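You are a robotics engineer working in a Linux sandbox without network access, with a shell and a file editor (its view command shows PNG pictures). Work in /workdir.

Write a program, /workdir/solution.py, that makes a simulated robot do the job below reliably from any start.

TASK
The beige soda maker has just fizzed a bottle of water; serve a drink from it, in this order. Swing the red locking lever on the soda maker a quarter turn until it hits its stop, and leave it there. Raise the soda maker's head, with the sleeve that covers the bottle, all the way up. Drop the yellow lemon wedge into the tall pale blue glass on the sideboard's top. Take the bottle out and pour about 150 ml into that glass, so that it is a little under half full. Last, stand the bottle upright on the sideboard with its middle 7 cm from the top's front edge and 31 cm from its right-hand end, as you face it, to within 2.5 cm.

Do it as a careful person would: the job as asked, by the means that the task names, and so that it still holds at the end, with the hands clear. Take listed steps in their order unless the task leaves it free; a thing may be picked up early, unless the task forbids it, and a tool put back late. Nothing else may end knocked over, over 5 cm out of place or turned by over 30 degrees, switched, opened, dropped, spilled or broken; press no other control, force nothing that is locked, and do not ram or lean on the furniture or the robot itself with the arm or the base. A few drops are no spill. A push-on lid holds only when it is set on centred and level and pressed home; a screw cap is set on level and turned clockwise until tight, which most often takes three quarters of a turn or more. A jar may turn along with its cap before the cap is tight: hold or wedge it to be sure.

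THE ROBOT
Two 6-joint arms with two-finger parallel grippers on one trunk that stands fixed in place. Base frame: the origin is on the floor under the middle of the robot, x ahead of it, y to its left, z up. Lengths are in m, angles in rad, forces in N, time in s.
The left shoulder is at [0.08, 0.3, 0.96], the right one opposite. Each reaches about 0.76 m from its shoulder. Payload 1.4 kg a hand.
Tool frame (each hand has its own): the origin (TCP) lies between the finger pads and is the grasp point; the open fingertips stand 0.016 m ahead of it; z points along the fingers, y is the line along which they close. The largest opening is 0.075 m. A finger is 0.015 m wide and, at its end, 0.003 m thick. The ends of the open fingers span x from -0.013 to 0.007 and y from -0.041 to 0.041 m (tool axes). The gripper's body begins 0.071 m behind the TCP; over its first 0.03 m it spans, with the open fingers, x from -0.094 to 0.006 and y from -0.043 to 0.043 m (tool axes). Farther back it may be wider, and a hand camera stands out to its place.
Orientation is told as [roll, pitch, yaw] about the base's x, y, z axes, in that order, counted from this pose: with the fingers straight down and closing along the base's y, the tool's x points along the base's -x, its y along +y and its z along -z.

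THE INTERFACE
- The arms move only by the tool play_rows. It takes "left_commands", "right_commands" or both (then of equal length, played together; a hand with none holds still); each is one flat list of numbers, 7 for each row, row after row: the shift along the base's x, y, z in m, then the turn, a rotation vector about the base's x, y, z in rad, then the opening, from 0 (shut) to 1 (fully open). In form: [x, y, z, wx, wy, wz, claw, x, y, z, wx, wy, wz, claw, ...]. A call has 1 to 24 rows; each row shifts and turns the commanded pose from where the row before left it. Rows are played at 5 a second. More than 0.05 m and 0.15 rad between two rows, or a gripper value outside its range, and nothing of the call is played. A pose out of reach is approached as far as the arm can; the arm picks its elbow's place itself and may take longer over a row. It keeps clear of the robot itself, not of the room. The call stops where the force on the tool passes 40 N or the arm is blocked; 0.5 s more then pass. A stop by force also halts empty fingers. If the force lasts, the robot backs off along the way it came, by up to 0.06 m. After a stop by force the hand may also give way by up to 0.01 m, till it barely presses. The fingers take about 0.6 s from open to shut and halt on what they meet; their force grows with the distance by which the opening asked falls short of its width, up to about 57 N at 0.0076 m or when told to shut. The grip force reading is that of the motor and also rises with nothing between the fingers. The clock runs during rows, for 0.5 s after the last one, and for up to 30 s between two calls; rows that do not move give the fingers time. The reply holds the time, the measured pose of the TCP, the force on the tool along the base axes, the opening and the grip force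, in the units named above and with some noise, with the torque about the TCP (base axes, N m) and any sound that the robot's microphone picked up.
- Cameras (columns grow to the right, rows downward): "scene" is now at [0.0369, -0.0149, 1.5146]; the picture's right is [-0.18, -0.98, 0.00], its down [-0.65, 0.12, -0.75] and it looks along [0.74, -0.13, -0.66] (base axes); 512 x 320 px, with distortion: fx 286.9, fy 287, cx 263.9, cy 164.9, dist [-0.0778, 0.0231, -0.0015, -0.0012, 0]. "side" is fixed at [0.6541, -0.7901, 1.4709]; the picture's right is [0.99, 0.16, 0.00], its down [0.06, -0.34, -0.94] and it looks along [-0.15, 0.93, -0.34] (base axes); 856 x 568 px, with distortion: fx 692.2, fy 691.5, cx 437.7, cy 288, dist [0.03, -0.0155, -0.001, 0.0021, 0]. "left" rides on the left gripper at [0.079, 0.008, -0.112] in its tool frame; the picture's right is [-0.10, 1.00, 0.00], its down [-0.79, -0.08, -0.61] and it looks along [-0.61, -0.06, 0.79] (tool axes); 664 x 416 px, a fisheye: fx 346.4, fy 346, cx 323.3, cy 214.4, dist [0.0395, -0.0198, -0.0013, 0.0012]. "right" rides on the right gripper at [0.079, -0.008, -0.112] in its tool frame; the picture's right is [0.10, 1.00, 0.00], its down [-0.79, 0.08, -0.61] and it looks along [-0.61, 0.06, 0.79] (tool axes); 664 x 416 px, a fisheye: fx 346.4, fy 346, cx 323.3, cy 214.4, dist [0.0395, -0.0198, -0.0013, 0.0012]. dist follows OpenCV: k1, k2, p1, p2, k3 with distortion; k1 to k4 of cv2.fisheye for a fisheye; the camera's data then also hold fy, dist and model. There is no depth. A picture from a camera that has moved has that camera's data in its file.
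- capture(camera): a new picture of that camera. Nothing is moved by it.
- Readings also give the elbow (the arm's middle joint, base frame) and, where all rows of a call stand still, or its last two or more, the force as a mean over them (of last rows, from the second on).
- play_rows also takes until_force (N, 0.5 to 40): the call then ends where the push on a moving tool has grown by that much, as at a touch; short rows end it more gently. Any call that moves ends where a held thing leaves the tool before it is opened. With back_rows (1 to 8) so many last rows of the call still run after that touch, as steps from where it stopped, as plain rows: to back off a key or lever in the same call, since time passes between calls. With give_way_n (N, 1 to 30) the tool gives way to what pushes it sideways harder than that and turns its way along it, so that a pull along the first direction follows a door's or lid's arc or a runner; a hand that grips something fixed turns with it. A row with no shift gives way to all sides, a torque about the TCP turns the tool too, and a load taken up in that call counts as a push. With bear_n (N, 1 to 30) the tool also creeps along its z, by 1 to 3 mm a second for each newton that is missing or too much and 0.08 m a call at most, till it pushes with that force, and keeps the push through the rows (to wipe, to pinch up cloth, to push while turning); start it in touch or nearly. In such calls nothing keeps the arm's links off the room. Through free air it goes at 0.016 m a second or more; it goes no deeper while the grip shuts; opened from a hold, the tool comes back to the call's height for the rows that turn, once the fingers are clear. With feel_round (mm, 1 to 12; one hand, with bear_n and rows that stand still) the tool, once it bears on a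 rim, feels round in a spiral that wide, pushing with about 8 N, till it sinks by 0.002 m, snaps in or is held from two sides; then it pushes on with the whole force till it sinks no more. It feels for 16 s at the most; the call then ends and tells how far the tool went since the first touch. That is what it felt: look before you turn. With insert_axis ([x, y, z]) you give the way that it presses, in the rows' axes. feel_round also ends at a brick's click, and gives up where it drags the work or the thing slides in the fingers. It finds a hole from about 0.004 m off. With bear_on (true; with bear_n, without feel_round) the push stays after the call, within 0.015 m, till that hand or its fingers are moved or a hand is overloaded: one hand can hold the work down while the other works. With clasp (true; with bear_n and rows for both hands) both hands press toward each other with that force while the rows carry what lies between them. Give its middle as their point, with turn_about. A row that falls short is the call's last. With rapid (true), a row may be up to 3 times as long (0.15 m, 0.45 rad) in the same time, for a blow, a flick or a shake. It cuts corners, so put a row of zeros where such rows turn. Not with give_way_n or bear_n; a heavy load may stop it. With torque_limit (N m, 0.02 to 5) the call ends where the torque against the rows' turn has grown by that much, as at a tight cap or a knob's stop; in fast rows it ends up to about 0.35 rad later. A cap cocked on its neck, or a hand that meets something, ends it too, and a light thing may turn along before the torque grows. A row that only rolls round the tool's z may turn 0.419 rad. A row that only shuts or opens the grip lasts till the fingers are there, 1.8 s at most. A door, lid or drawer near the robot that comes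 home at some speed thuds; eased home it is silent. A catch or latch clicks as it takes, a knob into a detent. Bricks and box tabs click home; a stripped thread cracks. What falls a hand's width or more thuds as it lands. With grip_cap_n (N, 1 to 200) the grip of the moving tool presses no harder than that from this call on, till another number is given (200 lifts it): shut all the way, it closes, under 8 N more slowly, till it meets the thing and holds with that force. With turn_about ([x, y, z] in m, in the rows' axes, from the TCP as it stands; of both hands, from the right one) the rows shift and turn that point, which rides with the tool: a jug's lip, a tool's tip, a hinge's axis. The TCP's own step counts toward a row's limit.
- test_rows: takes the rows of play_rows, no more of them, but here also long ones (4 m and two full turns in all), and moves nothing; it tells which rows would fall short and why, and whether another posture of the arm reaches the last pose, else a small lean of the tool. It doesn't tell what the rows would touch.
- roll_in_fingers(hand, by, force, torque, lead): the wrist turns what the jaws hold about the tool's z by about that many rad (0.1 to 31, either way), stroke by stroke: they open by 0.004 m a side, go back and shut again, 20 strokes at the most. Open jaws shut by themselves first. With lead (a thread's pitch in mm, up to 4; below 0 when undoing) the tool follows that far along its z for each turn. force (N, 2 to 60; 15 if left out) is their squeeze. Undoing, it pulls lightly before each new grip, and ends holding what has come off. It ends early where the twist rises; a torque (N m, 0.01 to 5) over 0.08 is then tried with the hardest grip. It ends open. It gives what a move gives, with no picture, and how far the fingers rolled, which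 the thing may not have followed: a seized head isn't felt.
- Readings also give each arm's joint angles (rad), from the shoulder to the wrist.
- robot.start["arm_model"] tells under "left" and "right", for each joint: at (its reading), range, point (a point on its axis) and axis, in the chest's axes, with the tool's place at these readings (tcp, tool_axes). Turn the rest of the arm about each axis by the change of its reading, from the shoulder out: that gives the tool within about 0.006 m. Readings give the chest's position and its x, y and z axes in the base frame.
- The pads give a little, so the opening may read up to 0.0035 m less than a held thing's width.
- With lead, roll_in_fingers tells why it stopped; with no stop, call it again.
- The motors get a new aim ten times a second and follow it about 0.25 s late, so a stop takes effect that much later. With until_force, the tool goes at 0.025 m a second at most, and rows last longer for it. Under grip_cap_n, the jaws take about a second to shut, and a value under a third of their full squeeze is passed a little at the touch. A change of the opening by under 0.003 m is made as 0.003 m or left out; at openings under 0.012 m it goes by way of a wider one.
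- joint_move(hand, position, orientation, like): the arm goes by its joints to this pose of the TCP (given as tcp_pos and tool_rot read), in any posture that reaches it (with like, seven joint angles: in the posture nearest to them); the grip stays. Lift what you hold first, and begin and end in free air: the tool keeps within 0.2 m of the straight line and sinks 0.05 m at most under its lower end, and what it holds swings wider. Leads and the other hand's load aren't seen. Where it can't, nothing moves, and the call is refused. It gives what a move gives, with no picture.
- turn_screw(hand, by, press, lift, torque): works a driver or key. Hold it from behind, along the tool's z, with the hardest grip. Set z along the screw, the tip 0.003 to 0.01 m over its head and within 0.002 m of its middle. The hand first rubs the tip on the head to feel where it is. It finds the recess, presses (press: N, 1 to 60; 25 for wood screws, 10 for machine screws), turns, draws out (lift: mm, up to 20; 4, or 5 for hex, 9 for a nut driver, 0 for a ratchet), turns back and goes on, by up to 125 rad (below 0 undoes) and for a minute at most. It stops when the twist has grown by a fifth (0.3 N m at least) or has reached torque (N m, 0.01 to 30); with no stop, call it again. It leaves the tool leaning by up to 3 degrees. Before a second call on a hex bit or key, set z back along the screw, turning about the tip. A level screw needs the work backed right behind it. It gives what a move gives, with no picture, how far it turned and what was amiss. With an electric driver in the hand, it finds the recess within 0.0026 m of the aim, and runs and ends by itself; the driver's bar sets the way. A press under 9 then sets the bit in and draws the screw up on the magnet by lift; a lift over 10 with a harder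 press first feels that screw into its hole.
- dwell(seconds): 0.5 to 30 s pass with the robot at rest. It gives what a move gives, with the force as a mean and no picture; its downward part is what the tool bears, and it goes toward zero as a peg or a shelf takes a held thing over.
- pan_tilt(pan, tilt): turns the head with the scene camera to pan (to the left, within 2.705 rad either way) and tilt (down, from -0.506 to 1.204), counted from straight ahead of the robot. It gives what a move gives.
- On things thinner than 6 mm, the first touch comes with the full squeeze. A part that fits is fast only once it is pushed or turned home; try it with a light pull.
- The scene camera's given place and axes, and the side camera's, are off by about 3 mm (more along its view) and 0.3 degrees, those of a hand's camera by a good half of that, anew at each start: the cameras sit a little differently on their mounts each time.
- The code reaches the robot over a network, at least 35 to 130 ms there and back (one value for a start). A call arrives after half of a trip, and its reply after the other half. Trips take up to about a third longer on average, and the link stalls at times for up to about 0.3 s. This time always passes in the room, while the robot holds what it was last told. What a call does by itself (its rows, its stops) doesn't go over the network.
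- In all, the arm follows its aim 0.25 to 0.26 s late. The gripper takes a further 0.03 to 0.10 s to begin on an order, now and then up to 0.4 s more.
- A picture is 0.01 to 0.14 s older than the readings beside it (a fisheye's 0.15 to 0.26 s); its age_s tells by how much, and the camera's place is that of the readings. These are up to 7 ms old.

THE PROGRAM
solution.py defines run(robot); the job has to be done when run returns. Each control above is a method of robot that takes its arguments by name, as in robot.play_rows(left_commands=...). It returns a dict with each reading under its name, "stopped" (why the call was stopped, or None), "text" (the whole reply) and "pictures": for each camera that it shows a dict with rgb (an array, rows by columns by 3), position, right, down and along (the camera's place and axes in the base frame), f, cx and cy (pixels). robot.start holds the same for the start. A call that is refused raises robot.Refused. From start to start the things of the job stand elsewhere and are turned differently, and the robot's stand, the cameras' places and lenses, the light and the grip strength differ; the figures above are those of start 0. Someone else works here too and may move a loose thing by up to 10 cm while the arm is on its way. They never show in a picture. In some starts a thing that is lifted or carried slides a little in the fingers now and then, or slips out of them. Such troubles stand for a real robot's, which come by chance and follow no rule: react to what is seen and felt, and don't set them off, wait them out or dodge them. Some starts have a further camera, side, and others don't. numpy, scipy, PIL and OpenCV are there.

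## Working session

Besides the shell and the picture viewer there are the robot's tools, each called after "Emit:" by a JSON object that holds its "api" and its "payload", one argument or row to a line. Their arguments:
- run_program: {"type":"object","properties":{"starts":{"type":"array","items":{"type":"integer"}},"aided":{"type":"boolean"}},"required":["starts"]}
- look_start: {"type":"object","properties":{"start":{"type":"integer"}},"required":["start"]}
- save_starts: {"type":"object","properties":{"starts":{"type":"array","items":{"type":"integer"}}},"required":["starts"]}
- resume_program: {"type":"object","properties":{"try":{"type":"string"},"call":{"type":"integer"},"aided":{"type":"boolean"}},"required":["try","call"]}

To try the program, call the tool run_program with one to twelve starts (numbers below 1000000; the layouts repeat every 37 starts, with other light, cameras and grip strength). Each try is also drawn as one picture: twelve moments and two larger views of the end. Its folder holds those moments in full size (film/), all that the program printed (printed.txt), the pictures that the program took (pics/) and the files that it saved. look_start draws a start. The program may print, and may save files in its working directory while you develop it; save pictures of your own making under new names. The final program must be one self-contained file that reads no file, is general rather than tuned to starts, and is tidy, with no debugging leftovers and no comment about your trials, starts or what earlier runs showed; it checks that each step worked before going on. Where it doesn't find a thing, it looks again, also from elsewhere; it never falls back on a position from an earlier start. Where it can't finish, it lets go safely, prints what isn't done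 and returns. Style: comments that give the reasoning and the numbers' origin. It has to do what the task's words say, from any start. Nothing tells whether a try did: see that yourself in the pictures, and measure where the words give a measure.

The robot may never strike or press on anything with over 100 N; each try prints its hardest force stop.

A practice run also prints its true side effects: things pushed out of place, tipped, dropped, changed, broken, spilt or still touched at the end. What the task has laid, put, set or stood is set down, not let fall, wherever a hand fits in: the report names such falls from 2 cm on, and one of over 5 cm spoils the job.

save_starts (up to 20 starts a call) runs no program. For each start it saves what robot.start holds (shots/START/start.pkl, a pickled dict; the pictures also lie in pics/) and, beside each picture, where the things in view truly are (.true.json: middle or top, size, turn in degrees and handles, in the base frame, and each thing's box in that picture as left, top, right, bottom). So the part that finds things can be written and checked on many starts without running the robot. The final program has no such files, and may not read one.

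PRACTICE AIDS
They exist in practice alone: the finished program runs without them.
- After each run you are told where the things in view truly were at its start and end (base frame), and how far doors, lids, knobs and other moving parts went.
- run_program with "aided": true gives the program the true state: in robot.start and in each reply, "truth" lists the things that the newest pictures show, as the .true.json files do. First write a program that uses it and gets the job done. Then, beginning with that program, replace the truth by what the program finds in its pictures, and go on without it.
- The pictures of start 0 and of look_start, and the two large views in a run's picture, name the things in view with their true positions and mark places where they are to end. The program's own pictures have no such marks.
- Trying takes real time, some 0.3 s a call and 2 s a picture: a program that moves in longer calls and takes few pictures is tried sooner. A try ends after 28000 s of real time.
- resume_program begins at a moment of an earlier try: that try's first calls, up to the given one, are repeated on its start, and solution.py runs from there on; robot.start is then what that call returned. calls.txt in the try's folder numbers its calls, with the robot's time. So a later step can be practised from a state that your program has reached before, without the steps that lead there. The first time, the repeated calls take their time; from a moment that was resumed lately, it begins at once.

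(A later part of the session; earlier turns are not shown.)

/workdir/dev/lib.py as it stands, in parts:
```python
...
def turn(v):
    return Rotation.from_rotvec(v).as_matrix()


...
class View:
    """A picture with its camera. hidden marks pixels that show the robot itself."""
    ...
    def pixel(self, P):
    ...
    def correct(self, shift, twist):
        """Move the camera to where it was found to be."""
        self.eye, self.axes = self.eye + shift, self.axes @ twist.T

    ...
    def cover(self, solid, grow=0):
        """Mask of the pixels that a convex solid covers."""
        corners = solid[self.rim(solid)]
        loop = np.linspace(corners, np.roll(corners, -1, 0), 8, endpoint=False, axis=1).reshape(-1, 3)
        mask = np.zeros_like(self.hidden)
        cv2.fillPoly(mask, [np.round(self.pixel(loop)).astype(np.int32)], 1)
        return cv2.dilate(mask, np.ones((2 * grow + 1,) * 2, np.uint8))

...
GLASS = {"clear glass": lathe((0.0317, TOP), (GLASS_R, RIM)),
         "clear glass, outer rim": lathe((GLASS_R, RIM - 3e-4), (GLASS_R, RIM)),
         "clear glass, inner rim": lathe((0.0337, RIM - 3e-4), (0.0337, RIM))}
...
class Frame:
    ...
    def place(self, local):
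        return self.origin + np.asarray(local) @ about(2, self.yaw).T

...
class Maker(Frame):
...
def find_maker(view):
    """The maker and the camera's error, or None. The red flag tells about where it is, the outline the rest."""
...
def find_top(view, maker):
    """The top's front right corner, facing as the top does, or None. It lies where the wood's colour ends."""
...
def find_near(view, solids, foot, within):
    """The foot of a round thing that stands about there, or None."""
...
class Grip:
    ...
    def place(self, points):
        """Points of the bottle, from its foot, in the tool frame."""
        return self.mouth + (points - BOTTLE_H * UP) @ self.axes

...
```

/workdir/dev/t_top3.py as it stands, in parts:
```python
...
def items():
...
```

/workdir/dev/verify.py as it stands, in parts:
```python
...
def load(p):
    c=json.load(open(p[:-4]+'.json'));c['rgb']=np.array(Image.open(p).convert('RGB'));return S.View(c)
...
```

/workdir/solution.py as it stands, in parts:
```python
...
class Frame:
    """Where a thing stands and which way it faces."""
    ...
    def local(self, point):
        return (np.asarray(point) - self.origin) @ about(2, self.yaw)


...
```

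Emit:
{"api": "run_program", "payload": {
  "starts": [567,568,569,570,571,572,573,574,575,576,577,578]
}}

```text
start 567: the program ran to its end; ended at 182 s after 133 calls; force stops 0; side effects: none; picture: runs/056_start567/film.png
truly, at the start (base frame, m): soda maker catch middle [0.688, -0.098, 1.176], turned to 0.0 degrees (shut 0.0, open 90.0); soda maker head middle [0.691, -0.025, 1.132], slid to 0.135 (shut 0.0, open 0.138); lemon wedge middle [0.678, 0.201, 0.867], turned 106.0 degrees; tall glass middle [0.595, -0.182, 0.925], turned 84.0 degrees; soda bottle middle [0.691, -0.025, 0.989], turned 135.0 degrees; sideboard top [1.04, 0.53, 0.86], turned 135.0 degrees; lid middle [0.636, -0.354, 0.868], turned 135.0 degrees; linen cupboard drawer middle [0.653, -0.017, 0.733], slid to 0.0 (shut 0.0, open 0.304)
truly, at the end (base frame, m): soda maker catch middle [0.679, -0.098, 1.176], turned to 90.0 degrees (shut 0.0, open 90.0); soda maker head middle [0.686, -0.025, 1.267], slid to 0.0001 (shut 0.0, open 0.138); lemon wedge middle [0.594, -0.187, 0.876], turned -6.0 degrees; tall glass middle [0.595, -0.182, 0.925], turned 84.0 degrees; soda bottle middle [0.541, 0.023, 0.975], turned 139.0 degrees; sideboard top [1.04, 0.53, 0.86], turned 135.0 degrees
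truly, parts that move: soda maker catch turns from 0 (shut) to 90 (open) degrees: 0 at the start, 0 to 90 on the way, 90 at the end; soda maker head slides from 0 (shut) to 138 (open) mm: 135 at the start, 0 to 135 on the way, 0.1 at the end; linen cupboard drawer slides from 0 (shut) to 304 (open) mm: 0 at the start, 0 to 0 on the way, 0 at the end; fizz button slides from 0 (shut) to 3 (open) mm: -0 at the start, -0 to -0 on the way, -0 at the end; filter spigot turns from 0 (shut) to 60 (open) degrees: 0 at the start, 0 to 0 on the way, 0 at the end; dispenser knob turns from 0 (shut) to 360 (open) degrees: 0 at the start, 0 to 0 on the way, 0 at the end

start 568: the program ran to its end; ended at 246 s after 157 calls; force stops 0; side effects: none; picture: runs/056_start568/film.png
truly, at the start (base frame, m): soda maker catch middle [0.756, 0.116, 1.176], turned to 0.0 degrees (shut 0.0, open 90.0); soda maker head middle [0.707, 0.169, 1.132], slid to 0.135 (shut 0.0, open 0.138); lemon wedge middle [0.532, 0.344, 0.867], turned -108.0 degrees; tall glass middle [0.536, -0.038, 0.925], turned -7.0 degrees; soda bottle middle [0.706, 0.169, 0.989], turned 180.0 degrees; sideboard top [0.561, 0.76, 0.86], turned -180.0 degrees; filter spigot middle [0.694, 0.429, 1.044], turned to 0.0 degrees (shut 0.0, open 60.0); linen cupboard drawer middle [0.674, 0.1, 0.733], slid to 0.0 (shut 0.0, open 0.304); fizz button middle [0.711, 0.169, 1.159], slid to -0.0 (shut 0.0, open 0.003); dispenser knob middle [0.656, 0.62, 1.026], turned to 0.0 degrees (shut 0.0, open 360.0); water filter middle [0.784, 0.429, 0.99], turned -90.0 degrees
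truly, at the end (base frame, m): soda maker catch middle [0.754, 0.107, 1.176], turned to 90.0 degrees (shut 0.0, open 90.0); soda maker head middle [0.707, 0.164, 1.267], slid to 0.0001 (shut 0.0, open 0.138); lemon wedge middle [0.538, -0.043, 0.876], turned 106.0 degrees; tall glass middle [0.536, -0.038, 0.925], turned -7.0 degrees; soda bottle middle [0.564, 0.07, 0.975], turned 172.0 degrees; sideboard top [0.561, 0.76, 0.86], turned -180.0 degrees; dispenser knob middle [0.656, 0.62, 1.026], turned to 0.0 degrees (shut 0.0, open 360.0)
truly, parts that move: soda maker catch turns from 0 (shut) to 90 (open) degrees: 0 at the start, 0 to 90 on the way, 90 at the end; soda maker head slides from 0 (shut) to 138 (open) mm: 135 at the start, 0 to 135 on the way, 0.1 at the end; filter spigot turns from 0 (shut) to 60 (open) degrees: 0 at the start, 0 to 0 on the way, 0 at the end; linen cupboard drawer slides from 0 (shut) to 304 (open) mm: 0 at the start, 0 to 0 on the way, 0 at the end; fizz button slides from 0 (shut) to 3 (open) mm: -0 at the start, -0 to -0 on the way, -0 at the end; dispenser knob turns from 0 (shut) to 360 (open) degrees: 0 at the start, 0 to 0 on the way, 0 at the end

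start 569: the program ran to its end; ended at 175 s after 131 calls; force stops 0; side effects: none; picture: runs/056_start569/film.png
truly, at the start (base frame, m): soda maker catch middle [0.756, -0.118, 1.176], turned to 0.0 degrees (shut 0.0, open 90.0); soda maker head middle [0.707, -0.065, 1.132], slid to 0.135 (shut 0.0, open 0.138); lemon wedge middle [0.577, -0.02, 0.867], turned 3.0 degrees; tall glass middle [0.669, -0.195, 0.925], turned -34.0 degrees; soda bottle middle [0.706, -0.065, 0.989], turned 180.0 degrees; sideboard top [0.561, 0.71, 0.86], turned -180.0 degrees; filter spigot middle [0.694, 0.195, 1.044], turned to 0.0 degrees (shut 0.0, open 60.0); linen cupboard drawer middle [0.674, 0.05, 0.733], slid to 0.0 (shut 0.0, open 0.304); dispenser knob middle [0.656, 0.57, 1.026], turned to 0.0 degrees (shut 0.0, open 360.0); water filter middle [0.784, 0.195, 0.99], turned -90.0 degrees; cereal dispenser middle [0.726, 0.57, 1.035], turned -90.0 degrees
truly, at the end (base frame, m): soda maker catch middle [0.751, -0.123, 1.176], turned to 90.0 degrees (shut 0.0, open 90.0); soda maker head middle [0.705, -0.066, 1.267], slid to 0.0001 (shut 0.0, open 0.138); lemon wedge middle [0.673, -0.197, 0.876], turned 6.0 degrees; tall glass middle [0.669, -0.195, 0.925], turned -34.0 degrees; soda bottle middle [0.571, 0.016, 0.975], turned -163.0 degrees; sideboard top [0.561, 0.71, 0.86], turned -180.0 degrees; dispenser knob middle [0.656, 0.57, 1.026], turned to 0.0 degrees (shut 0.0, open 360.0)
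truly, parts that move: soda maker catch turns from 0 (shut) to 90 (open) degrees: 0 at the start, 0 to 90 on the way, 90 at the end; soda maker head slides from 0 (shut) to 138 (open) mm: 135 at the start, 0 to 135 on the way, 0.1 at the end; filter spigot turns from 0 (shut) to 60 (open) degrees: 0 at the start, 0 to 0 on the way, 0 at the end; linen cupboard drawer slides from 0 (shut) to 304 (open) mm: 0 at the start, 0 to 0 on the way, 0 at the end; dispenser knob turns from 0 (shut) to 360 (open) degrees: 0 at the start, 0 to 0 on the way, 0 at the end; ice button slides from 0 (shut) to 3 (open) mm: -0 at the start, -0 to -0 on the way, -0 at the end; fizz button slides from 0 (shut) to 3 (open) mm: -0 at the start, -0 to -0 on the way, -0 at the end

start 570: the program ran to its end; ended at 194 s after 144 calls; force stops 0; side effects: none; picture: runs/056_start570/film.png
truly, at the start (base frame, m): soda maker catch middle [0.706, 0.035, 1.176], turned to 0.0 degrees (shut 0.0, open 90.0); soda maker head middle [0.657, 0.088, 1.132], slid to 0.135 (shut 0.0, open 0.138); lemon wedge middle [0.536, 0.189, 0.867], turned 22.0 degrees; tall glass middle [0.663, -0.117, 0.925], turned -82.0 degrees; soda bottle middle [0.656, 0.088, 0.989], turned 180.0 degrees; sideboard top [0.511, 0.86, 0.86], turned -180.0 degrees; linen cupboard drawer middle [0.624, 0.2, 0.733], slid to 0.0 (shut 0.0, open 0.304); filter spigot middle [0.644, 0.348, 1.044], turned to 0.0 degrees (shut 0.0, open 60.0); water filter middle [0.734, 0.348, 0.99], turned -90.0 degrees; fizz button middle [0.661, 0.088, 1.159], slid to -0.0 (shut 0.0, open 0.003); filter reservoir middle [0.756, 0.348, 1.145], turned -90.0 degrees
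truly, at the end (base frame, m): soda maker catch middle [0.696, 0.031, 1.176], turned to 90.0 degrees (shut 0.0, open 90.0); soda maker head middle [0.652, 0.09, 1.267], slid to 0.0001 (shut 0.0, open 0.138); lemon wedge middle [0.666, -0.117, 0.876], turned 17.0 degrees; tall glass middle [0.663, -0.117, 0.925], turned -82.0 degrees; soda bottle middle [0.523, 0.169, 0.975], turned -179.0 degrees; sideboard top [0.511, 0.86, 0.86], turned -180.0 degrees; dispenser knob middle [0.606, 0.72, 1.026], turned to 0.0 degrees (shut 0.0, open 360.0); filter spigot middle [0.644, 0.348, 1.044], turned to 0.0 degrees (shut 0.0, open 60.0)
truly, parts that move: soda maker catch turns from 0 (shut) to 90 (open) degrees: 0 at the start, 0 to 90 on the way, 90 at the end; soda maker head slides from 0 (shut) to 138 (open) mm: 135 at the start, 0 to 135 on the way, 0.1 at the end; linen cupboard drawer slides from 0 (shut) to 304 (open) mm: 0 at the start, 0 to 0 on the way, 0 at the end; filter spigot turns from 0 (shut) to 60 (open) degrees: 0 at the start, 0 to 0 on the way, 0 at the end; fizz button slides from 0 (shut) to 3 (open) mm: -0 at the start, -0 to -0 on the way, -0 at the end; dispenser knob turns from 0 (shut) to 360 (open) degrees: 0 at the start, 0 to 0 on the way, 0 at the end

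start 571: the program ran to its end; ended at 184 s after 141 calls; force stops 0; side effects: none; picture: runs/056_start571/film.png
truly, at the start (base frame, m): soda maker catch middle [0.706, -0.023, 1.176], turned to 0.0 degrees (shut 0.0, open 90.0); soda maker head middle [0.657, 0.03, 1.132], slid to 0.135 (shut 0.0, open 0.138); lemon wedge middle [0.533, 0.221, 0.867], turned -48.0 degrees; tall glass middle [0.632, -0.168, 0.925], turned -42.0 degrees; soda bottle middle [0.656, 0.03, 0.989], turned 180.0 degrees; filter spigot middle [0.644, 0.29, 1.044], turned to 0.0 degrees (shut 0.0, open 60.0); linen cupboard drawer middle [0.624, 0.1, 0.733], slid to 0.0 (shut 0.0, open 0.304); water filter middle [0.734, 0.29, 0.99], turned -90.0 degrees; filter reservoir middle [0.756, 0.29, 1.145], turned -90.0 degrees; cereal dispenser middle [0.676, 0.62, 1.035], turned -90.0 degrees
truly, at the end (base frame, m): soda maker catch middle [0.698, -0.028, 1.176], turned to 90.0 degrees (shut 0.0, open 90.0); soda maker head middle [0.654, 0.031, 1.267], slid to 0.0001 (shut 0.0, open 0.138); lemon wedge middle [0.637, -0.168, 0.876], turned -36.0 degrees; tall glass middle [0.632, -0.168, 0.925], turned -42.0 degrees; soda bottle middle [0.508, 0.061, 0.975], turned -171.0 degrees; cereal dispenser middle [0.676, 0.62, 1.035], turned -90.0 degrees; filter spigot middle [0.644, 0.29, 1.044], turned to 0.0 degrees (shut 0.0, open 60.0)
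truly, parts that move: soda maker catch turns from 0 (shut) to 90 (open) degrees: 0 at the start, 0 to 90 on the way, 90 at the end; soda maker head slides from 0 (shut) to 138 (open) mm: 135 at the start, 0 to 135 on the way, 0.1 at the end; filter spigot turns from 0 (shut) to 60 (open) degrees: 0 at the start, 0 to 0 on the way, 0 at the end; linen cupboard drawer slides from 0 (shut) to 304 (open) mm: 0 at the start, 0 to 0 on the way, 0 at the end; fizz button slides from 0 (shut) to 3 (open) mm: -0 at the start, -0 to -0 on the way, -0 at the end; dispenser knob turns from 0 (shut) to 360 (open) degrees: 0 at the start, 0 to 0 on the way, 0 at the end; ice button slides from 0 (shut) to 3 (open) mm: -0 at the start, -0 to -0 on the way, -0 at the end

start 572: the program ran to its end; ended at 180 s after 140 calls; force stops 0; side effects: none; picture: runs/056_start572/film.png
truly, at the start (base frame, m): soda maker catch middle [0.706, -0.071, 1.176], turned to 0.0 degrees (shut 0.0, open 90.0); soda maker head middle [0.657, -0.018, 1.132], slid to 0.135 (shut 0.0, open 0.138); lemon wedge middle [0.524, 0.161, 0.867], turned 155.0 degrees; tall glass middle [0.674, -0.216, 0.925], turned -112.0 degrees; soda bottle middle [0.656, -0.018, 0.989], turned 180.0 degrees; sideboard top [0.511, 0.71, 0.86], turned -180.0 degrees; filter spigot middle [0.644, 0.242, 1.044], turned to 0.0 degrees (shut 0.0, open 60.0); linen cupboard drawer middle [0.624, 0.05, 0.733], slid to 0.0 (shut 0.0, open 0.304); dispenser knob middle [0.606, 0.57, 1.026], turned to 0.0 degrees (shut 0.0, open 360.0); water filter middle [0.734, 0.242, 0.99], turned -90.0 degrees; cereal dispenser middle [0.676, 0.57, 1.035], turned -90.0 degrees; filter reservoir middle [0.756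, 0.242, 1.145], turned -90.0 degrees
truly, at the end (base frame, m): soda maker catch middle [0.7, -0.075, 1.176], turned to 90.0 degrees (shut 0.0, open 90.0); soda maker head middle [0.655, -0.017, 1.267], slid to 0.0001 (shut 0.0, open 0.138); lemon wedge middle [0.674, -0.227, 0.876], turned 0.0 degrees; tall glass middle [0.674, -0.216, 0.925], turned -112.0 degrees; soda bottle middle [0.514, 0.011, 0.975], turned -164.0 degrees; sideboard top [0.511, 0.71, 0.86], turned -180.0 degrees; dispenser knob middle [0.606, 0.57, 1.026], turned to 0.0 degrees (shut 0.0, open 360.0); cereal dispenser middle [0.676, 0.57, 1.035], turned -90.0 degrees; filter spigot middle [0.644, 0.242, 1.044], turned to 0.0 degrees (shut 0.0, open 60.0)
truly, parts that move: soda maker catch turns from 0 (shut) to 90 (open) degrees: 0 at the start, 0 to 90 on the way, 90 at the end; soda maker head slides from 0 (shut) to 138 (open) mm: 135 at the start, 0 to 135 on the way, 0.1 at the end; filter spigot turns from 0 (shut) to 60 (open) degrees: 0 at the start, 0 to 0 on the way, 0 at the end; linen cupboard drawer slides from 0 (shut) to 304 (open) mm: 0 at the start, 0 to 0 on the way, 0 at the end; dispenser knob turns from 0 (shut) to 360 (open) degrees: 0 at the start, 0 to 0 on the way, 0 at the end; fizz button slides from 0 (shut) to 3 (open) mm: -0 at the start, -0 to -0 on the way, -0 at the end; ice button slides from 0 (shut) to 3 (open) mm: -0 at the start, -0 to -0 on the way, -0 at the end

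start 573: the program ran to its end; ended at 206 s after 141 calls; force stops 0; side effects: none; picture: runs/056_start573/film.png
truly, at the start (base frame, m): soda maker catch middle [0.706, 0.097, 1.176], turned to 0.0 degrees (shut 0.0, open 90.0); soda maker head middle [0.657, 0.15, 1.132], slid to 0.135 (shut 0.0, open 0.138); lemon wedge middle [0.506, 0.151, 0.867], turned -176.0 degrees; tall glass middle [0.499, -0.118, 0.925], turned 31.0 degrees; soda bottle middle [0.656, 0.15, 0.989], turned 180.0 degrees; sideboard top [0.511, 0.76, 0.86], turned -180.0 degrees; filter spigot middle [0.644, 0.41, 1.044], turned to 0.0 degrees (shut 0.0, open 60.0); linen cupboard drawer middle [0.624, 0.1, 0.733], slid to 0.0 (shut 0.0, open 0.304); water filter middle [0.734, 0.41, 0.99], turned -90.0 degrees; fizz button middle [0.661, 0.15, 1.159], slid to -0.0 (shut 0.0, open 0.003); dispenser knob middle [0.606, 0.62, 1.026], turned to 0.0 degrees (shut 0.0, open 360.0); soda maker middle [0.701, 0.15, 1.08], turned -90.0 degrees; cereal dispenser middle [0.676, 0.62, 1.035], turned -90.0 degrees
truly, at the end (base frame, m): soda maker catch middle [0.699, 0.092, 1.176], turned to 90.0 degrees (shut 0.0, open 90.0); soda maker head middle [0.655, 0.15, 1.267], slid to 0.0001 (shut 0.0, open 0.138); lemon wedge middle [0.496, -0.126, 0.876], turned 167.0 degrees; tall glass middle [0.499, -0.118, 0.925], turned 31.0 degrees; soda bottle middle [0.521, 0.068, 0.975], turned 168.0 degrees; sideboard top [0.511, 0.76, 0.86], turned -180.0 degrees; dispenser knob middle [0.606, 0.62, 1.026], turned to 0.0 degrees (shut 0.0, open 360.0); ice button middle [0.502, 0.91, 0.96], slid to -0.0 (shut 0.0, open 0.003); filter spigot middle [0.644, 0.41, 1.044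], turned to 0.0 degrees (shut 0.0, open 60.0); cereal dispenser middle [0.676, 0.62, 1.035], turned -90.0 degrees
truly, parts that move: soda maker catch turns from 0 (shut) to 90 (open) degrees: 0 at the start, 0 to 90 on the way, 90 at the end; soda maker head slides from 0 (shut) to 138 (open) mm: 135 at the start, 0 to 135 on the way, 0.1 at the end; filter spigot turns from 0 (shut) to 60 (open) degrees: 0 at the start, 0 to 0 on the way, 0 at the end; linen cupboard drawer slides from 0 (shut) to 304 (open) mm: 0 at the start, 0 to 0 on the way, 0 at the end; fizz button slides from 0 (shut) to 3 (open) mm: -0 at the start, -0 to -0 on the way, -0 at the end; dispenser knob turns from 0 (shut) to 360 (open) degrees: 0 at the start, 0 to 0 on the way, 0 at the end; ice button slides from 0 (shut) to 3 (open) mm: -0 at the start, -0 to -0 on the way, -0 at the end

start 574: the program ran to its end; ended at 242 s after 164 calls; force stops 0; side effects: none; picture: runs/056_start574/film.png
truly, at the start (base frame, m): soda maker catch middle [0.706, 0.066, 1.176], turned to 0.0 degrees (shut 0.0, open 90.0); soda maker head middle [0.657, 0.119, 1.132], slid to 0.135 (shut 0.0, open 0.138); lemon wedge middle [0.561, 0.235, 0.867], turned 89.0 degrees; tall glass middle [0.58, -0.09, 0.925], turned 2.0 degrees; soda bottle middle [0.656, 0.119, 0.989], turned 180.0 degrees; sideboard top [0.511, 0.76, 0.86], turned -180.0 degrees; filter spigot middle [0.644, 0.379, 1.044], turned to 0.0 degrees (shut 0.0, open 60.0); linen cupboard drawer middle [0.624, 0.1, 0.733], slid to 0.0 (shut 0.0, open 0.304); water filter middle [0.734, 0.379, 0.99], turned -90.0 degrees; fizz button middle [0.661, 0.119, 1.159], slid to -0.0 (shut 0.0, open 0.003);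 soda maker middle [0.701, 0.119, 1.08], turned -90.0 degrees; filter reservoir middle [0.756, 0.379, 1.145], turned -90.0 degrees; cereal dispenser middle [0.676, 0.62, 1.035], turned -90.0 degrees
truly, at the end (base frame, m): soda maker catch middle [0.699, 0.061, 1.176], turned to 90.0 degrees (shut 0.0, open 90.0); soda maker head middle [0.654, 0.119, 1.267], slid to 0.0001 (shut 0.0, open 0.138); lemon wedge middle [0.581, -0.095, 0.876], turned -65.0 degrees; tall glass middle [0.58, -0.09, 0.925], turned 2.0 degrees; soda bottle middle [0.516, 0.075, 0.975], turned 169.0 degrees; sideboard top [0.511, 0.76, 0.86], turned -180.0 degrees; filter spigot middle [0.644, 0.379, 1.044], turned to 0.0 degrees (shut 0.0, open 60.0); cereal dispenser middle [0.676, 0.62, 1.035], turned -90.0 degrees
truly, parts that move: soda maker catch turns from 0 (shut) to 90 (open) degrees: 0 at the start, 0 to 90 on the way, 90 at the end; soda maker head slides from 0 (shut) to 138 (open) mm: 135 at the start, 0 to 135 on the way, 0.1 at the end; filter spigot turns from 0 (shut) to 60 (open) degrees: 0 at the start, 0 to 0 on the way, 0 at the end; linen cupboard drawer slides from 0 (shut) to 304 (open) mm: 0 at the start, 0 to 0 on the way, 0 at the end; fizz button slides from 0 (shut) to 3 (open) mm: -0 at the start, -0 to -0 on the way, -0 at the end; ice button slides from 0 (shut) to 3 (open) mm: -0 at the start, -0 to -0 on the way, -0 at the end

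start 575: the program ran to its end; ended at 218 s after 165 calls; force stops 0; side effects: none; picture: runs/056_start575/film.png
truly, at the start (base frame, m): soda maker catch middle [0.588, -0.565, 1.176], turned to 0.0 degrees (shut 0.0, open 90.0); soda maker head middle [0.591, -0.492, 1.132], slid to 0.135 (shut 0.0, open 0.138); lemon wedge middle [0.624, -0.337, 0.867], turned 135.0 degrees; tall glass middle [0.463, -0.578, 0.925], turned -26.0 degrees; soda bottle middle [0.59, -0.491, 0.989], turned 135.0 degrees; sideboard top [0.899, 0.176, 0.86], turned 135.0 degrees; linen cupboard drawer middle [0.512, -0.371, 0.733], slid to 0.0 (shut 0.0, open 0.304); fizz button middle [0.594, -0.495, 1.159], slid to -0.0 (shut 0.0, open 0.003); filter spigot middle [0.766, -0.299, 1.044], turned to 0.0 degrees (shut 0.0, open 60.0); soda maker middle [0.622, -0.524, 1.08], turned -135.0 degrees; lid middle [0.495, -0.707, 0.868], turned 135.0 degrees
truly, at the end (base frame, m): soda maker catch middle [0.579, -0.565, 1.176], turned to 90.0 degrees (shut 0.0, open 90.0); soda maker head middle [0.587, -0.492, 1.267], slid to 0.0001 (shut 0.0, open 0.138); lemon wedge middle [0.468, -0.576, 0.876], turned 154.0 degrees; tall glass middle [0.463, -0.578, 0.925], turned -26.0 degrees; soda bottle middle [0.405, -0.314, 0.975], turned 163.0 degrees
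truly, parts that move: soda maker catch turns from 0 (shut) to 90 (open) degrees: 0 at the start, 0 to 90 on the way, 90 at the end; soda maker head slides from 0 (shut) to 138 (open) mm: 135 at the start, 0 to 135 on the way, 0.1 at the end; linen cupboard drawer slides from 0 (shut) to 304 (open) mm: 0 at the start, 0 to 0 on the way, 0 at the end; fizz button slides from 0 (shut) to 3 (open) mm: -0 at the start, -0 to -0 on the way, -0 at the end; filter spigot turns from 0 (shut) to 60 (open) degrees: 0 at the start, 0 to 0 on the way, 0 at the end; dispenser knob turns from 0 (shut) to 360 (open) degrees: 0 at the start, 0 to 0 on the way, 0 at the end

start 576: the program ran to its end; ended at 177 s after 121 calls; force stops 0; side effects: none; picture: runs/056_start576/film.png
truly, at the start (base frame, m): soda maker catch middle [0.666, -0.077, 1.176], turned to 0.0 degrees (shut 0.0, open 90.0); soda maker head middle [0.669, -0.005, 1.132], slid to 0.135 (shut 0.0, open 0.138); lemon wedge middle [0.702, 0.151, 0.867], turned 135.0 degrees; tall glass middle [0.436, 0.014, 0.925], turned -10.0 degrees; soda bottle middle [0.669, -0.004, 0.989], turned 135.0 degrees; sideboard top [0.969, 0.671, 0.86], turned 135.0 degrees; lid middle [0.566, -0.212, 0.868], turned 135.0 degrees; linen cupboard drawer middle [0.583, 0.124, 0.733], slid to 0.0 (shut 0.0, open 0.304); soda maker middle [0.7, -0.036, 1.08], turned -135.0 degrees
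truly, at the end (base frame, m): soda maker catch middle [0.658, -0.076, 1.176], turned to 90.0 degrees (shut 0.0, open 90.0); soda maker head middle [0.665, -0.003, 1.267], slid to 0.0001 (shut 0.0, open 0.138); lemon wedge middle [0.44, 0.012, 0.876], turned 148.0 degrees; tall glass middle [0.436, 0.014, 0.925], turned -10.0 degrees; soda bottle middle [0.479, 0.173, 0.975], turned 147.0 degrees; sideboard top [0.969, 0.671, 0.86], turned 135.0 degrees
truly, parts that move: soda maker catch turns from 0 (shut) to 90 (open) degrees: 0 at the start, 0 to 90 on the way, 90 at the end; soda maker head slides from 0 (shut) to 138 (open) mm: 135 at the start, 0 to 135 on the way, 0.1 at the end; linen cupboard drawer slides from 0 (shut) to 304 (open) mm: 0 at the start, 0 to 0 on the way, 0 at the end; fizz button slides from 0 (shut) to 3 (open) mm: -0 at the start, -0 to -0 on the way, -0 at the end; filter spigot turns from 0 (shut) to 60 (open) degrees: 0 at the start, 0 to 0 on the way, 0 at the end; dispenser knob turns from 0 (shut) to 360 (open) degrees: 0 at the start, 0 to 0 on the way, 0 at the end

start 577: the program ran to its end; ended at 178 s after 141 calls; force stops 0; side effects: none; picture: runs/056_start577/film.png
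truly, at the start (base frame, m): soda maker catch middle [0.706, -0.044, 1.176], turned to 0.0 degrees (shut 0.0, open 90.0); soda maker head middle [0.657, 0.009, 1.132], slid to 0.135 (shut 0.0, open 0.138); lemon wedge middle [0.56, 0.261, 0.867], turned 8.0 degrees; tall glass middle [0.51, -0.092, 0.925], turned -38.0 degrees; soda bottle middle [0.656, 0.009, 0.989], turned 180.0 degrees; sideboard top [0.511, 0.76, 0.86], turned -180.0 degrees; filter spigot middle [0.644, 0.269, 1.044], turned to 0.0 degrees (shut 0.0, open 60.0); linen cupboard drawer middle [0.624, 0.1, 0.733], slid to 0.0 (shut 0.0, open 0.304); water filter middle [0.734, 0.269, 0.99], turned -90.0 degrees; dispenser knob middle [0.606, 0.62, 1.026], turned to 0.0 degrees (shut 0.0, open 360.0); filter reservoir middle [0.756, 0.269, 1.145], turned -90.0 degrees; cereal dispenser middle [0.676, 0.62, 1.035], turned -90.0 degrees
truly, at the end (base frame, m): soda maker catch middle [0.695, -0.047, 1.176], turned to 90.0 degrees (shut 0.0, open 90.0); soda maker head middle [0.652, 0.012, 1.267], slid to 0.0001 (shut 0.0, open 0.138); lemon wedge middle [0.497, -0.094, 0.876], turned 111.0 degrees; tall glass middle [0.51, -0.092, 0.925], turned -38.0 degrees; soda bottle middle [0.518, 0.074, 0.975], turned 176.0 degrees; sideboard top [0.511, 0.76, 0.86], turned -180.0 degrees; dispenser knob middle [0.606, 0.62, 1.026], turned to 0.0 degrees (shut 0.0, open 360.0); cereal dispenser middle [0.676, 0.62, 1.035], turned -90.0 degrees; ice button middle [0.502, 0.91, 0.96], slid to -0.0 (shut 0.0, open 0.003); filter spigot middle [0.644, 0.269, 1.044], turned to 0.0 degrees (shut 0.0, open 60.0)
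truly, parts that move: soda maker catch turns from 0 (shut) to 90 (open) degrees: 0 at the start, 0 to 90 on the way, 90 at the end; soda maker head slides from 0 (shut) to 138 (open) mm: 135 at the start, 0 to 135 on the way, 0.1 at the end; filter spigot turns from 0 (shut) to 60 (open) degrees: 0 at the start, 0 to 0 on the way, 0 at the end; linen cupboard drawer slides from 0 (shut) to 304 (open) mm: 0 at the start, 0 to 0 on the way, 0 at the end; dispenser knob turns from 0 (shut) to 360 (open) degrees: 0 at the start, 0 to 0 on the way, 0 at the end; ice button slides from 0 (shut) to 3 (open) mm: -0 at the start, -0 to -0 on the way, -0 at the end; fizz button slides from 0 (shut) to 3 (open) mm: -0 at the start, -0 to -0 on the way, -0 at the end

start 578: the program ran to its end; ended at 179 s after 142 calls; force stops 0; side effects: none; picture: runs/056_start578/film.png
truly, at the start (base frame, m): soda maker catch middle [0.706, -0.026, 1.176], turned to 0.0 degrees (shut 0.0, open 90.0); soda maker head middle [0.657, 0.027, 1.132], slid to 0.135 (shut 0.0, open 0.138); lemon wedge middle [0.568, 0.121, 0.867], turned -161.0 degrees; tall glass middle [0.622, -0.183, 0.925], turned 136.0 degrees; soda bottle middle [0.656, 0.027, 0.989], turned 180.0 degrees; sideboard top [0.511, 0.76, 0.86], turned -180.0 degrees; filter spigot middle [0.644, 0.287, 1.044], turned to 0.0 degrees (shut 0.0, open 60.0); linen cupboard drawer middle [0.624, 0.1, 0.733], slid to 0.0 (shut 0.0, open 0.304); water filter middle [0.734, 0.287, 0.99], turned -90.0 degrees; dispenser knob middle [0.606, 0.62, 1.026], turned to 0.0 degrees (shut 0.0, open 360.0); filter reservoir middle [0.756, 0.287, 1.145], turned -90.0 degrees; cereal dispenser middle [0.676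, 0.62, 1.035], turned -90.0 degrees
truly, at the end (base frame, m): soda maker catch middle [0.694, -0.029, 1.176], turned to 90.0 degrees (shut 0.0, open 90.0); soda maker head middle [0.651, 0.031, 1.267], slid to 0.0001 (shut 0.0, open 0.138); lemon wedge middle [0.621, -0.179, 0.876], turned -168.0 degrees; tall glass middle [0.622, -0.183, 0.925], turned 136.0 degrees; soda bottle middle [0.512, 0.064, 0.975], turned -176.0 degrees; sideboard top [0.511, 0.76, 0.86], turned -180.0 degrees; dispenser knob middle [0.606, 0.62, 1.026], turned to 0.0 degrees (shut 0.0, open 360.0); ice button middle [0.502, 0.91, 0.96], slid to -0.0 (shut 0.0, open 0.003); cereal dispenser middle [0.676, 0.62, 1.035], turned -90.0 degrees
truly, parts that move: soda maker catch turns from 0 (shut) to 90 (open) degrees: 0 at the start, 0 to 90 on the way, 90 at the end; soda maker head slides from 0 (shut) to 138 (open) mm: 135 at the start, 0 to 135 on the way, 0.1 at the end; filter spigot turns from 0 (shut) to 60 (open) degrees: 0 at the start, 0 to 0 on the way, 0 at the end; linen cupboard drawer slides from 0 (shut) to 304 (open) mm: 0 at the start, 0 to 0 on the way, 0 at the end; dispenser knob turns from 0 (shut) to 360 (open) degrees: 0 at the start, 0 to 0 on the way, 0 at the end; fizz button slides from 0 (shut) to 3 (open) mm: -0 at the start, -0 to -0 on the way, -0 at the end; ice button slides from 0 (shut) to 3 (open) mm: -0 at the start, -0 to -0 on the way, -0 at the end
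```

```bash
cd /workdir && cmp solution.py runs/056_start567/solution.py && echo same && python3 dev/verify.py 056
python3 - <<'E'
import sys,pickle;sys.path.insert(0,'/workdir/dev');import lib as S,numpy as np
L=pickle.load(open('/workdir/dev/layouts.pkl','rb'))
B={567:(.541,.023),568:(.564,.07),569:(.571,.016),570:(.523,.169),571:(.508,.061),572:(.514,.011),573:(.521,.068),574:(.516,.075),575:(.405,-.314),576:(.479,.173),577:(.518,.074),578:(.512,.064)}
for n,b in B.items():
    e=S.Frame(*L[n%37]['top']).local([*b,0])[:2]-[.07,.31];print(n,(e*1000).round(),round(np.linalg.norm(e)*1000),end=' | ')
E
```

```text
same
567 bottle 382 -> 253 = 129; glass 147 ml (score 0.16, fit 0.73) 137_right.png printed: 
568 bottle 375 -> 251 = 124; glass 141 ml (score 0.14, fit 0.70) 158_left.png printed: 
569 bottle 370 -> 253 = 117; glass 141 ml (score 0.16, fit 0.61) 130_right.png printed: 
570 bottle 382 -> 232 = 151; glass 153 ml (score 0.16, fit 0.56) 139_right.png printed: 
571 bottle 375 -> 248 = 127; glass 160 ml (score 0.15, fit 0.70) 140_right.png printed: 
572 bottle 385 -> 246 = 139; glass 154 ml (score 0.11, fit 0.64) 137_right.png printed: 
573 bottle 375 -> 253 = 122; glass 147 ml (score 0.20, fit 0.67) 149_left.png printed: 
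574 bottle 377 -> 253 = 124; glass 144 ml (score 0.14, fit 0.74) 167_left.png printed: 
575 bottle 385 -> 251 = 134; glass 145 ml (score 0.17, fit 0.70) 143_right.png printed: 
576 bottle 373 -> 253 = 119; glass 148 ml (score 0.17, fit 0.71) 127_left.png printed: 
577 bottle 375 -> 246 = 129; glass 154 ml (score 0.17, fit 0.70) 142_left.png printed: 
578 bottle 370 -> 256 = 115; glass 136 ml (score 0.17, fit 0.66) 140_right.png printed: 
567 [ -3. -21.] 22 | 568 [-6.  0.] 6 | 569 [ 1. -4.] 4 | 570 [ 4. -1.] 4 | 571 [-12.  -9.] 15 | 572 [-6. -9.] 11 | 573 [ 2. -2.] 2 | 574 [-4.  5.] 6 | 575 [-12.  -6.] 13 | 576 [-3. -9.] 9 | 577 [-2.  4.] 4 | 578 [-8. -6.] 10 | 
```

View /workdir/v/a.png

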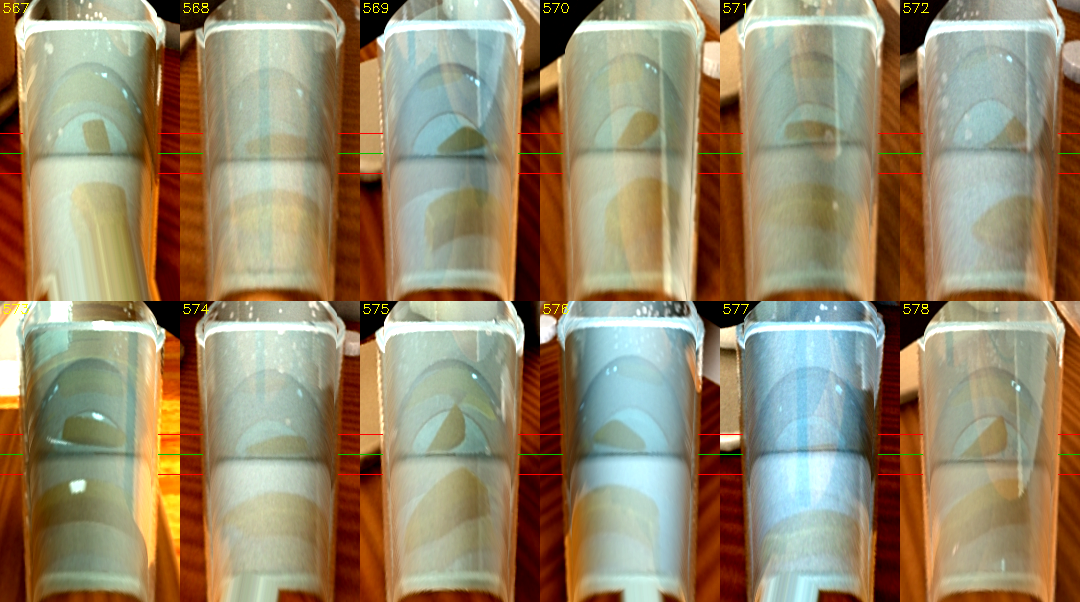

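View /workdir/runs/056_start567/film.png

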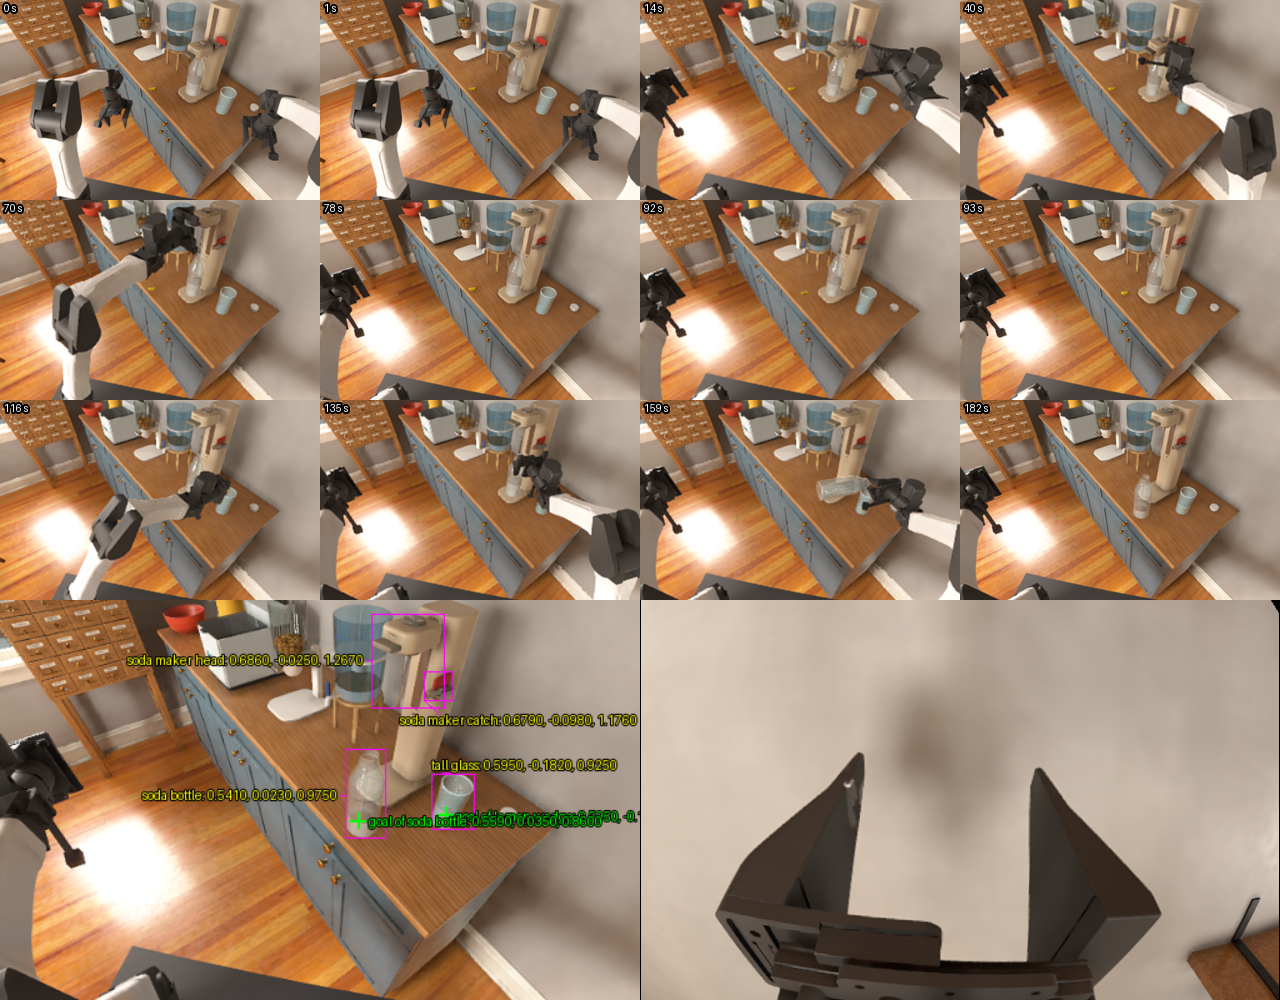

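```bash
cd /workdir && cat > dev/place.py <<'E'
# splits the placement error of final-build runs into: corner seen, bottle seen, and the rest
import sys,glob,json,pickle,os
sys.path[:0]=['/workdir/dev']
import numpy as np
from PIL import Image
import lib as S
LAY=pickle.load(open('/workdir/dev/layouts.pkl','rb'))
B={555:(.509,.064),556:(.479,.171),557:(.518,.068),558:(.514,.068),559:(.512,.075),560:(.516,.115),561:(.516,.166),562:(.477,.037),563:(.481,.173),564:(.514,.065),565:(.554,-.048),566:(.519,.112),
567:(.541,.023),568:(.564,.07),569:(.571,.016),570:(.523,.169),571:(.508,.061),572:(.514,.011),573:(.521,.068),574:(.516,.075),575:(.405,-.314),576:(.479,.173),577:(.518,.074),578:(.512,.064)}
def load(p):
    c=json.load(open(p[:-4]+'.json'));c['rgb']=np.array(Image.open(p).convert('RGB'));return S.View(c)
rows=[]
for n,b in B.items():
    d=glob.glob(f'/workdir/runs/*_start{n}')[-1];L=LAY[n%37];scenes=sorted(glob.glob(d+'/pics/*scene.png'))
    m,err=S.find_maker(load(scenes[0])) or S.find_maker(load(scenes[1]))
    def sc(p):
        v=load(p);v.correct(err[:3],S.turn(err[3:]));return v
    top=S.Frame(*L['top']);goal=top.place(S.GOAL);b=np.array([*b,S.TOP])
    def loc(x): return ((top.local(x)-top.local(goal))[:2]*1000).round()
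    v=sc(scenes[-2]);v.hidden|=v.cover(L['glass']+S.GLASS['clear glass'],2)
    t=S.find_top(v,m);foot=S.find_near(sc(scenes[-1]),S.BOTTLE,b,0.04)
    mk=S.Maker(*L['maker'])
    r=[loc(b),loc(t.place(S.GOAL)) if t else [np.nan]*2,loc(foot)-loc(b),loc(m.origin)-loc(mk.origin)];rows.append(np.concatenate(r))
    print(n,n%37,'true',r[0],'corner',r[1],'bottle seen',r[2],'maker seen',r[3],'yaw',t and round(np.degrees(t.yaw-top.yaw),1),round(np.degrees(top.yaw)))
print(np.nanmean(rows,0).round(1),np.nanstd(rows,0).round(1))
E
python3 dev/place.py
```

```text
555 0 true [-11.  -6.] corner [ 6. -1.] bottle seen [ 5. -1.] maker seen [5. 2.] yaw 0.5 0
556 1 true [ -2. -10.] corner [ 4. -2.] bottle seen [0. 2.] maker seen [2. 2.] yaw -0.2 -45
557 2 true [-2. -2.] corner [ 4. -6.] bottle seen [ 4. -3.] maker seen [ 4. -1.] yaw 0.2 0
558 3 true [-6. -2.] corner [3. 1.] bottle seen [4. 0.] maker seen [5. 2.] yaw 0.1 0
559 4 true [-8.  5.] corner [1. 1.] bottle seen [3. 3.] maker seen [3. 2.] yaw -0.0 0
560 5 true [-4. -5.] corner [nan, nan] bottle seen [ 4. -1.] maker seen [ 3. -2.] yaw None 0
561 6 true [-4. -4.] corner [3. 3.] bottle seen [5. 6.] maker seen [5. 5.] yaw -0.3 0
562 7 true [-8. -7.] corner [6. 5.] bottle seen [5. 7.] maker seen [4. 7.] yaw -0.7 -45
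563 8 true [-2. -7.] corner [-2.  3.] bottle seen [-4.  6.] maker seen [-2.  5.] yaw -0.2 -45
564 9 true [-6. -5.] corner [6. 2.] bottle seen [9. 3.] maker seen [8. 4.] yaw -0.2 0
565 10 true [  6. -12.] corner [0. 2.] bottle seen [0. 7.] maker seen [0. 7.] yaw 0.3 -45
566 11 true [-1. -8.] corner [4. 2.] bottle seen [4. 3.] maker seen [4. 4.] yaw 0.1 0
567 12 true [ -3. -21.] corner [0. 1.] bottle seen [-1.  5.] maker seen [0. 4.] yaw -0.5 -45
568 13 true [-6.  0.] corner [ 2. -1.] bottle seen [4. 0.] maker seen [3. 2.] yaw 0.1 0
569 14 true [ 1. -4.] corner [5. 5.] bottle seen [7. 5.] maker seen [7. 3.] yaw -0.3 0
570 15 true [ 3. -1.] corner [nan, nan] bottle seen [7. 8.] maker seen [5. 8.] yaw None 0
571 16 true [-12.  -9.] corner [4. 7.] bottle seen [4. 8.] maker seen [5. 8.] yaw 0.2 0
572 17 true [-6. -9.] corner [ 4. 78.] bottle seen [6. 2.] maker seen [6. 0.] yaw -0.5 0
573 18 true [ 1. -2.] corner [1. 3.] bottle seen [2. 2.] maker seen [2. 4.] yaw 0.2 0
574 19 true [-4.  5.] corner [4. 1.] bottle seen [5. 2.] maker seen [5. 3.] yaw 0.0 0
575 20 true [-12.  -6.] corner [-3. -1.] bottle seen [0. 4.] maker seen [2. 5.] yaw 0.1 -45
576 21 true [-3. -9.] corner [7. 3.] bottle seen [2. 4.] maker seen [3. 4.] yaw -0.3 -45
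577 22 true [-2.  4.] corner [6. 4.] bottle seen [6. 2.] maker seen [4. 1.] yaw -0.0 0
578 23 true [-8. -6.] corner [ 1. -1.] bottle seen [2. 1.] maker seen [ 2. -2.] yaw -0.4 0
[-4.1 -5.   3.   5.   3.5  3.1  3.5  3.2] [ 4.4  5.6  2.6 16.2  2.9  2.9  2.2  2.8]
```

```bash
cd /workdir && cat > dev/t_top4.py <<'E'
import sys,glob,json,pickle,os
sys.path[:0]=['/workdir/dev']
import numpy as np,cv2
from PIL import Image
import lib as S
LAY=pickle.load(open('/workdir/dev/layouts.pkl','rb'))
def load(p):
    c=json.load(open(p[:-4]+'.json'));c['rgb']=np.array(Image.open(p).convert('RGB'));return S.View(c)
tiles=[]
for n in (560,570,572):
    d=glob.glob(f'/workdir/runs/*_start{n}')[-1];L=LAY[n%37];scenes=sorted(glob.glob(d+'/pics/*scene.png'))
    m,err=S.find_maker(load(scenes[0])) or S.find_maker(load(scenes[1]))
    top=S.Frame(*L['top']);goal=top.place(S.GOAL);out=[]
    for p in scenes:
        v=load(p);v.correct(err[:3],S.turn(err[3:]));v.hidden|=v.cover(L['glass']+S.GLASS['clear glass'],2)
        t=S.find_top(v,m);out.append(f"{os.path.basename(p)[:3]}:{t and ((top.local(t.place(S.GOAL))-S.GOAL)[:2]*1000).round().astype(int).tolist()}")
        if p in(scenes[0],scenes[-2]):
            im=v.rgb.copy()
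            if t: cv2.polylines(im,[v.pixel(t.place([[0,0.5,S.TOP],[0,0,S.TOP],[0.45,0,S.TOP]])).round().astype(np.int32)],False,(0,255,0),1)
            tiles.append(im)
    print(n,*out)
Image.fromarray(np.vstack([np.hstack(tiles[k:k+2]) for k in range(0,6,2)])).save('/workdir/v/a.png')
E
python3 dev/t_top4.py
```

```text
560 000:[3, -4] 001:[3, -4] 002:[3, -4] 003:[3, -5] 004:[3, -4] 005:[3, -4] 056:[3, -2] 057:[3, -2] 058:[3, -3] 059:[3, -3] 087:[3, -3] 088:[3, -2] 098:None 099:None 100:None 106:[2, -4] 107:[2, -4] 108:[2, -4] 109:[2, -4] 119:None 120:None 121:None 189:[2, -4]
570 000:[3, 4] 001:[3, 4] 002:[3, 4] 003:[3, 4] 004:[3, 4] 005:[3, 4] 057:[4, 4] 058:[4, 4] 059:[4, 4] 060:[4, 4] 087:[4, 4] 088:[4, 4] 101:None 102:None 103:None 169:[3, 4]
572 000:[4, 0] 001:[4, 1] 002:[4, 0] 003:[5, 0] 004:[4, 0] 005:[4, 0] 051:[4, 0] 052:[5, 0] 053:[4, 0] 054:[5, 0] 080:[4, 0] 081:[4, 0] 092:[4, 78] 093:[4, 79] 094:[4, 78] 163:[4, 0]
```

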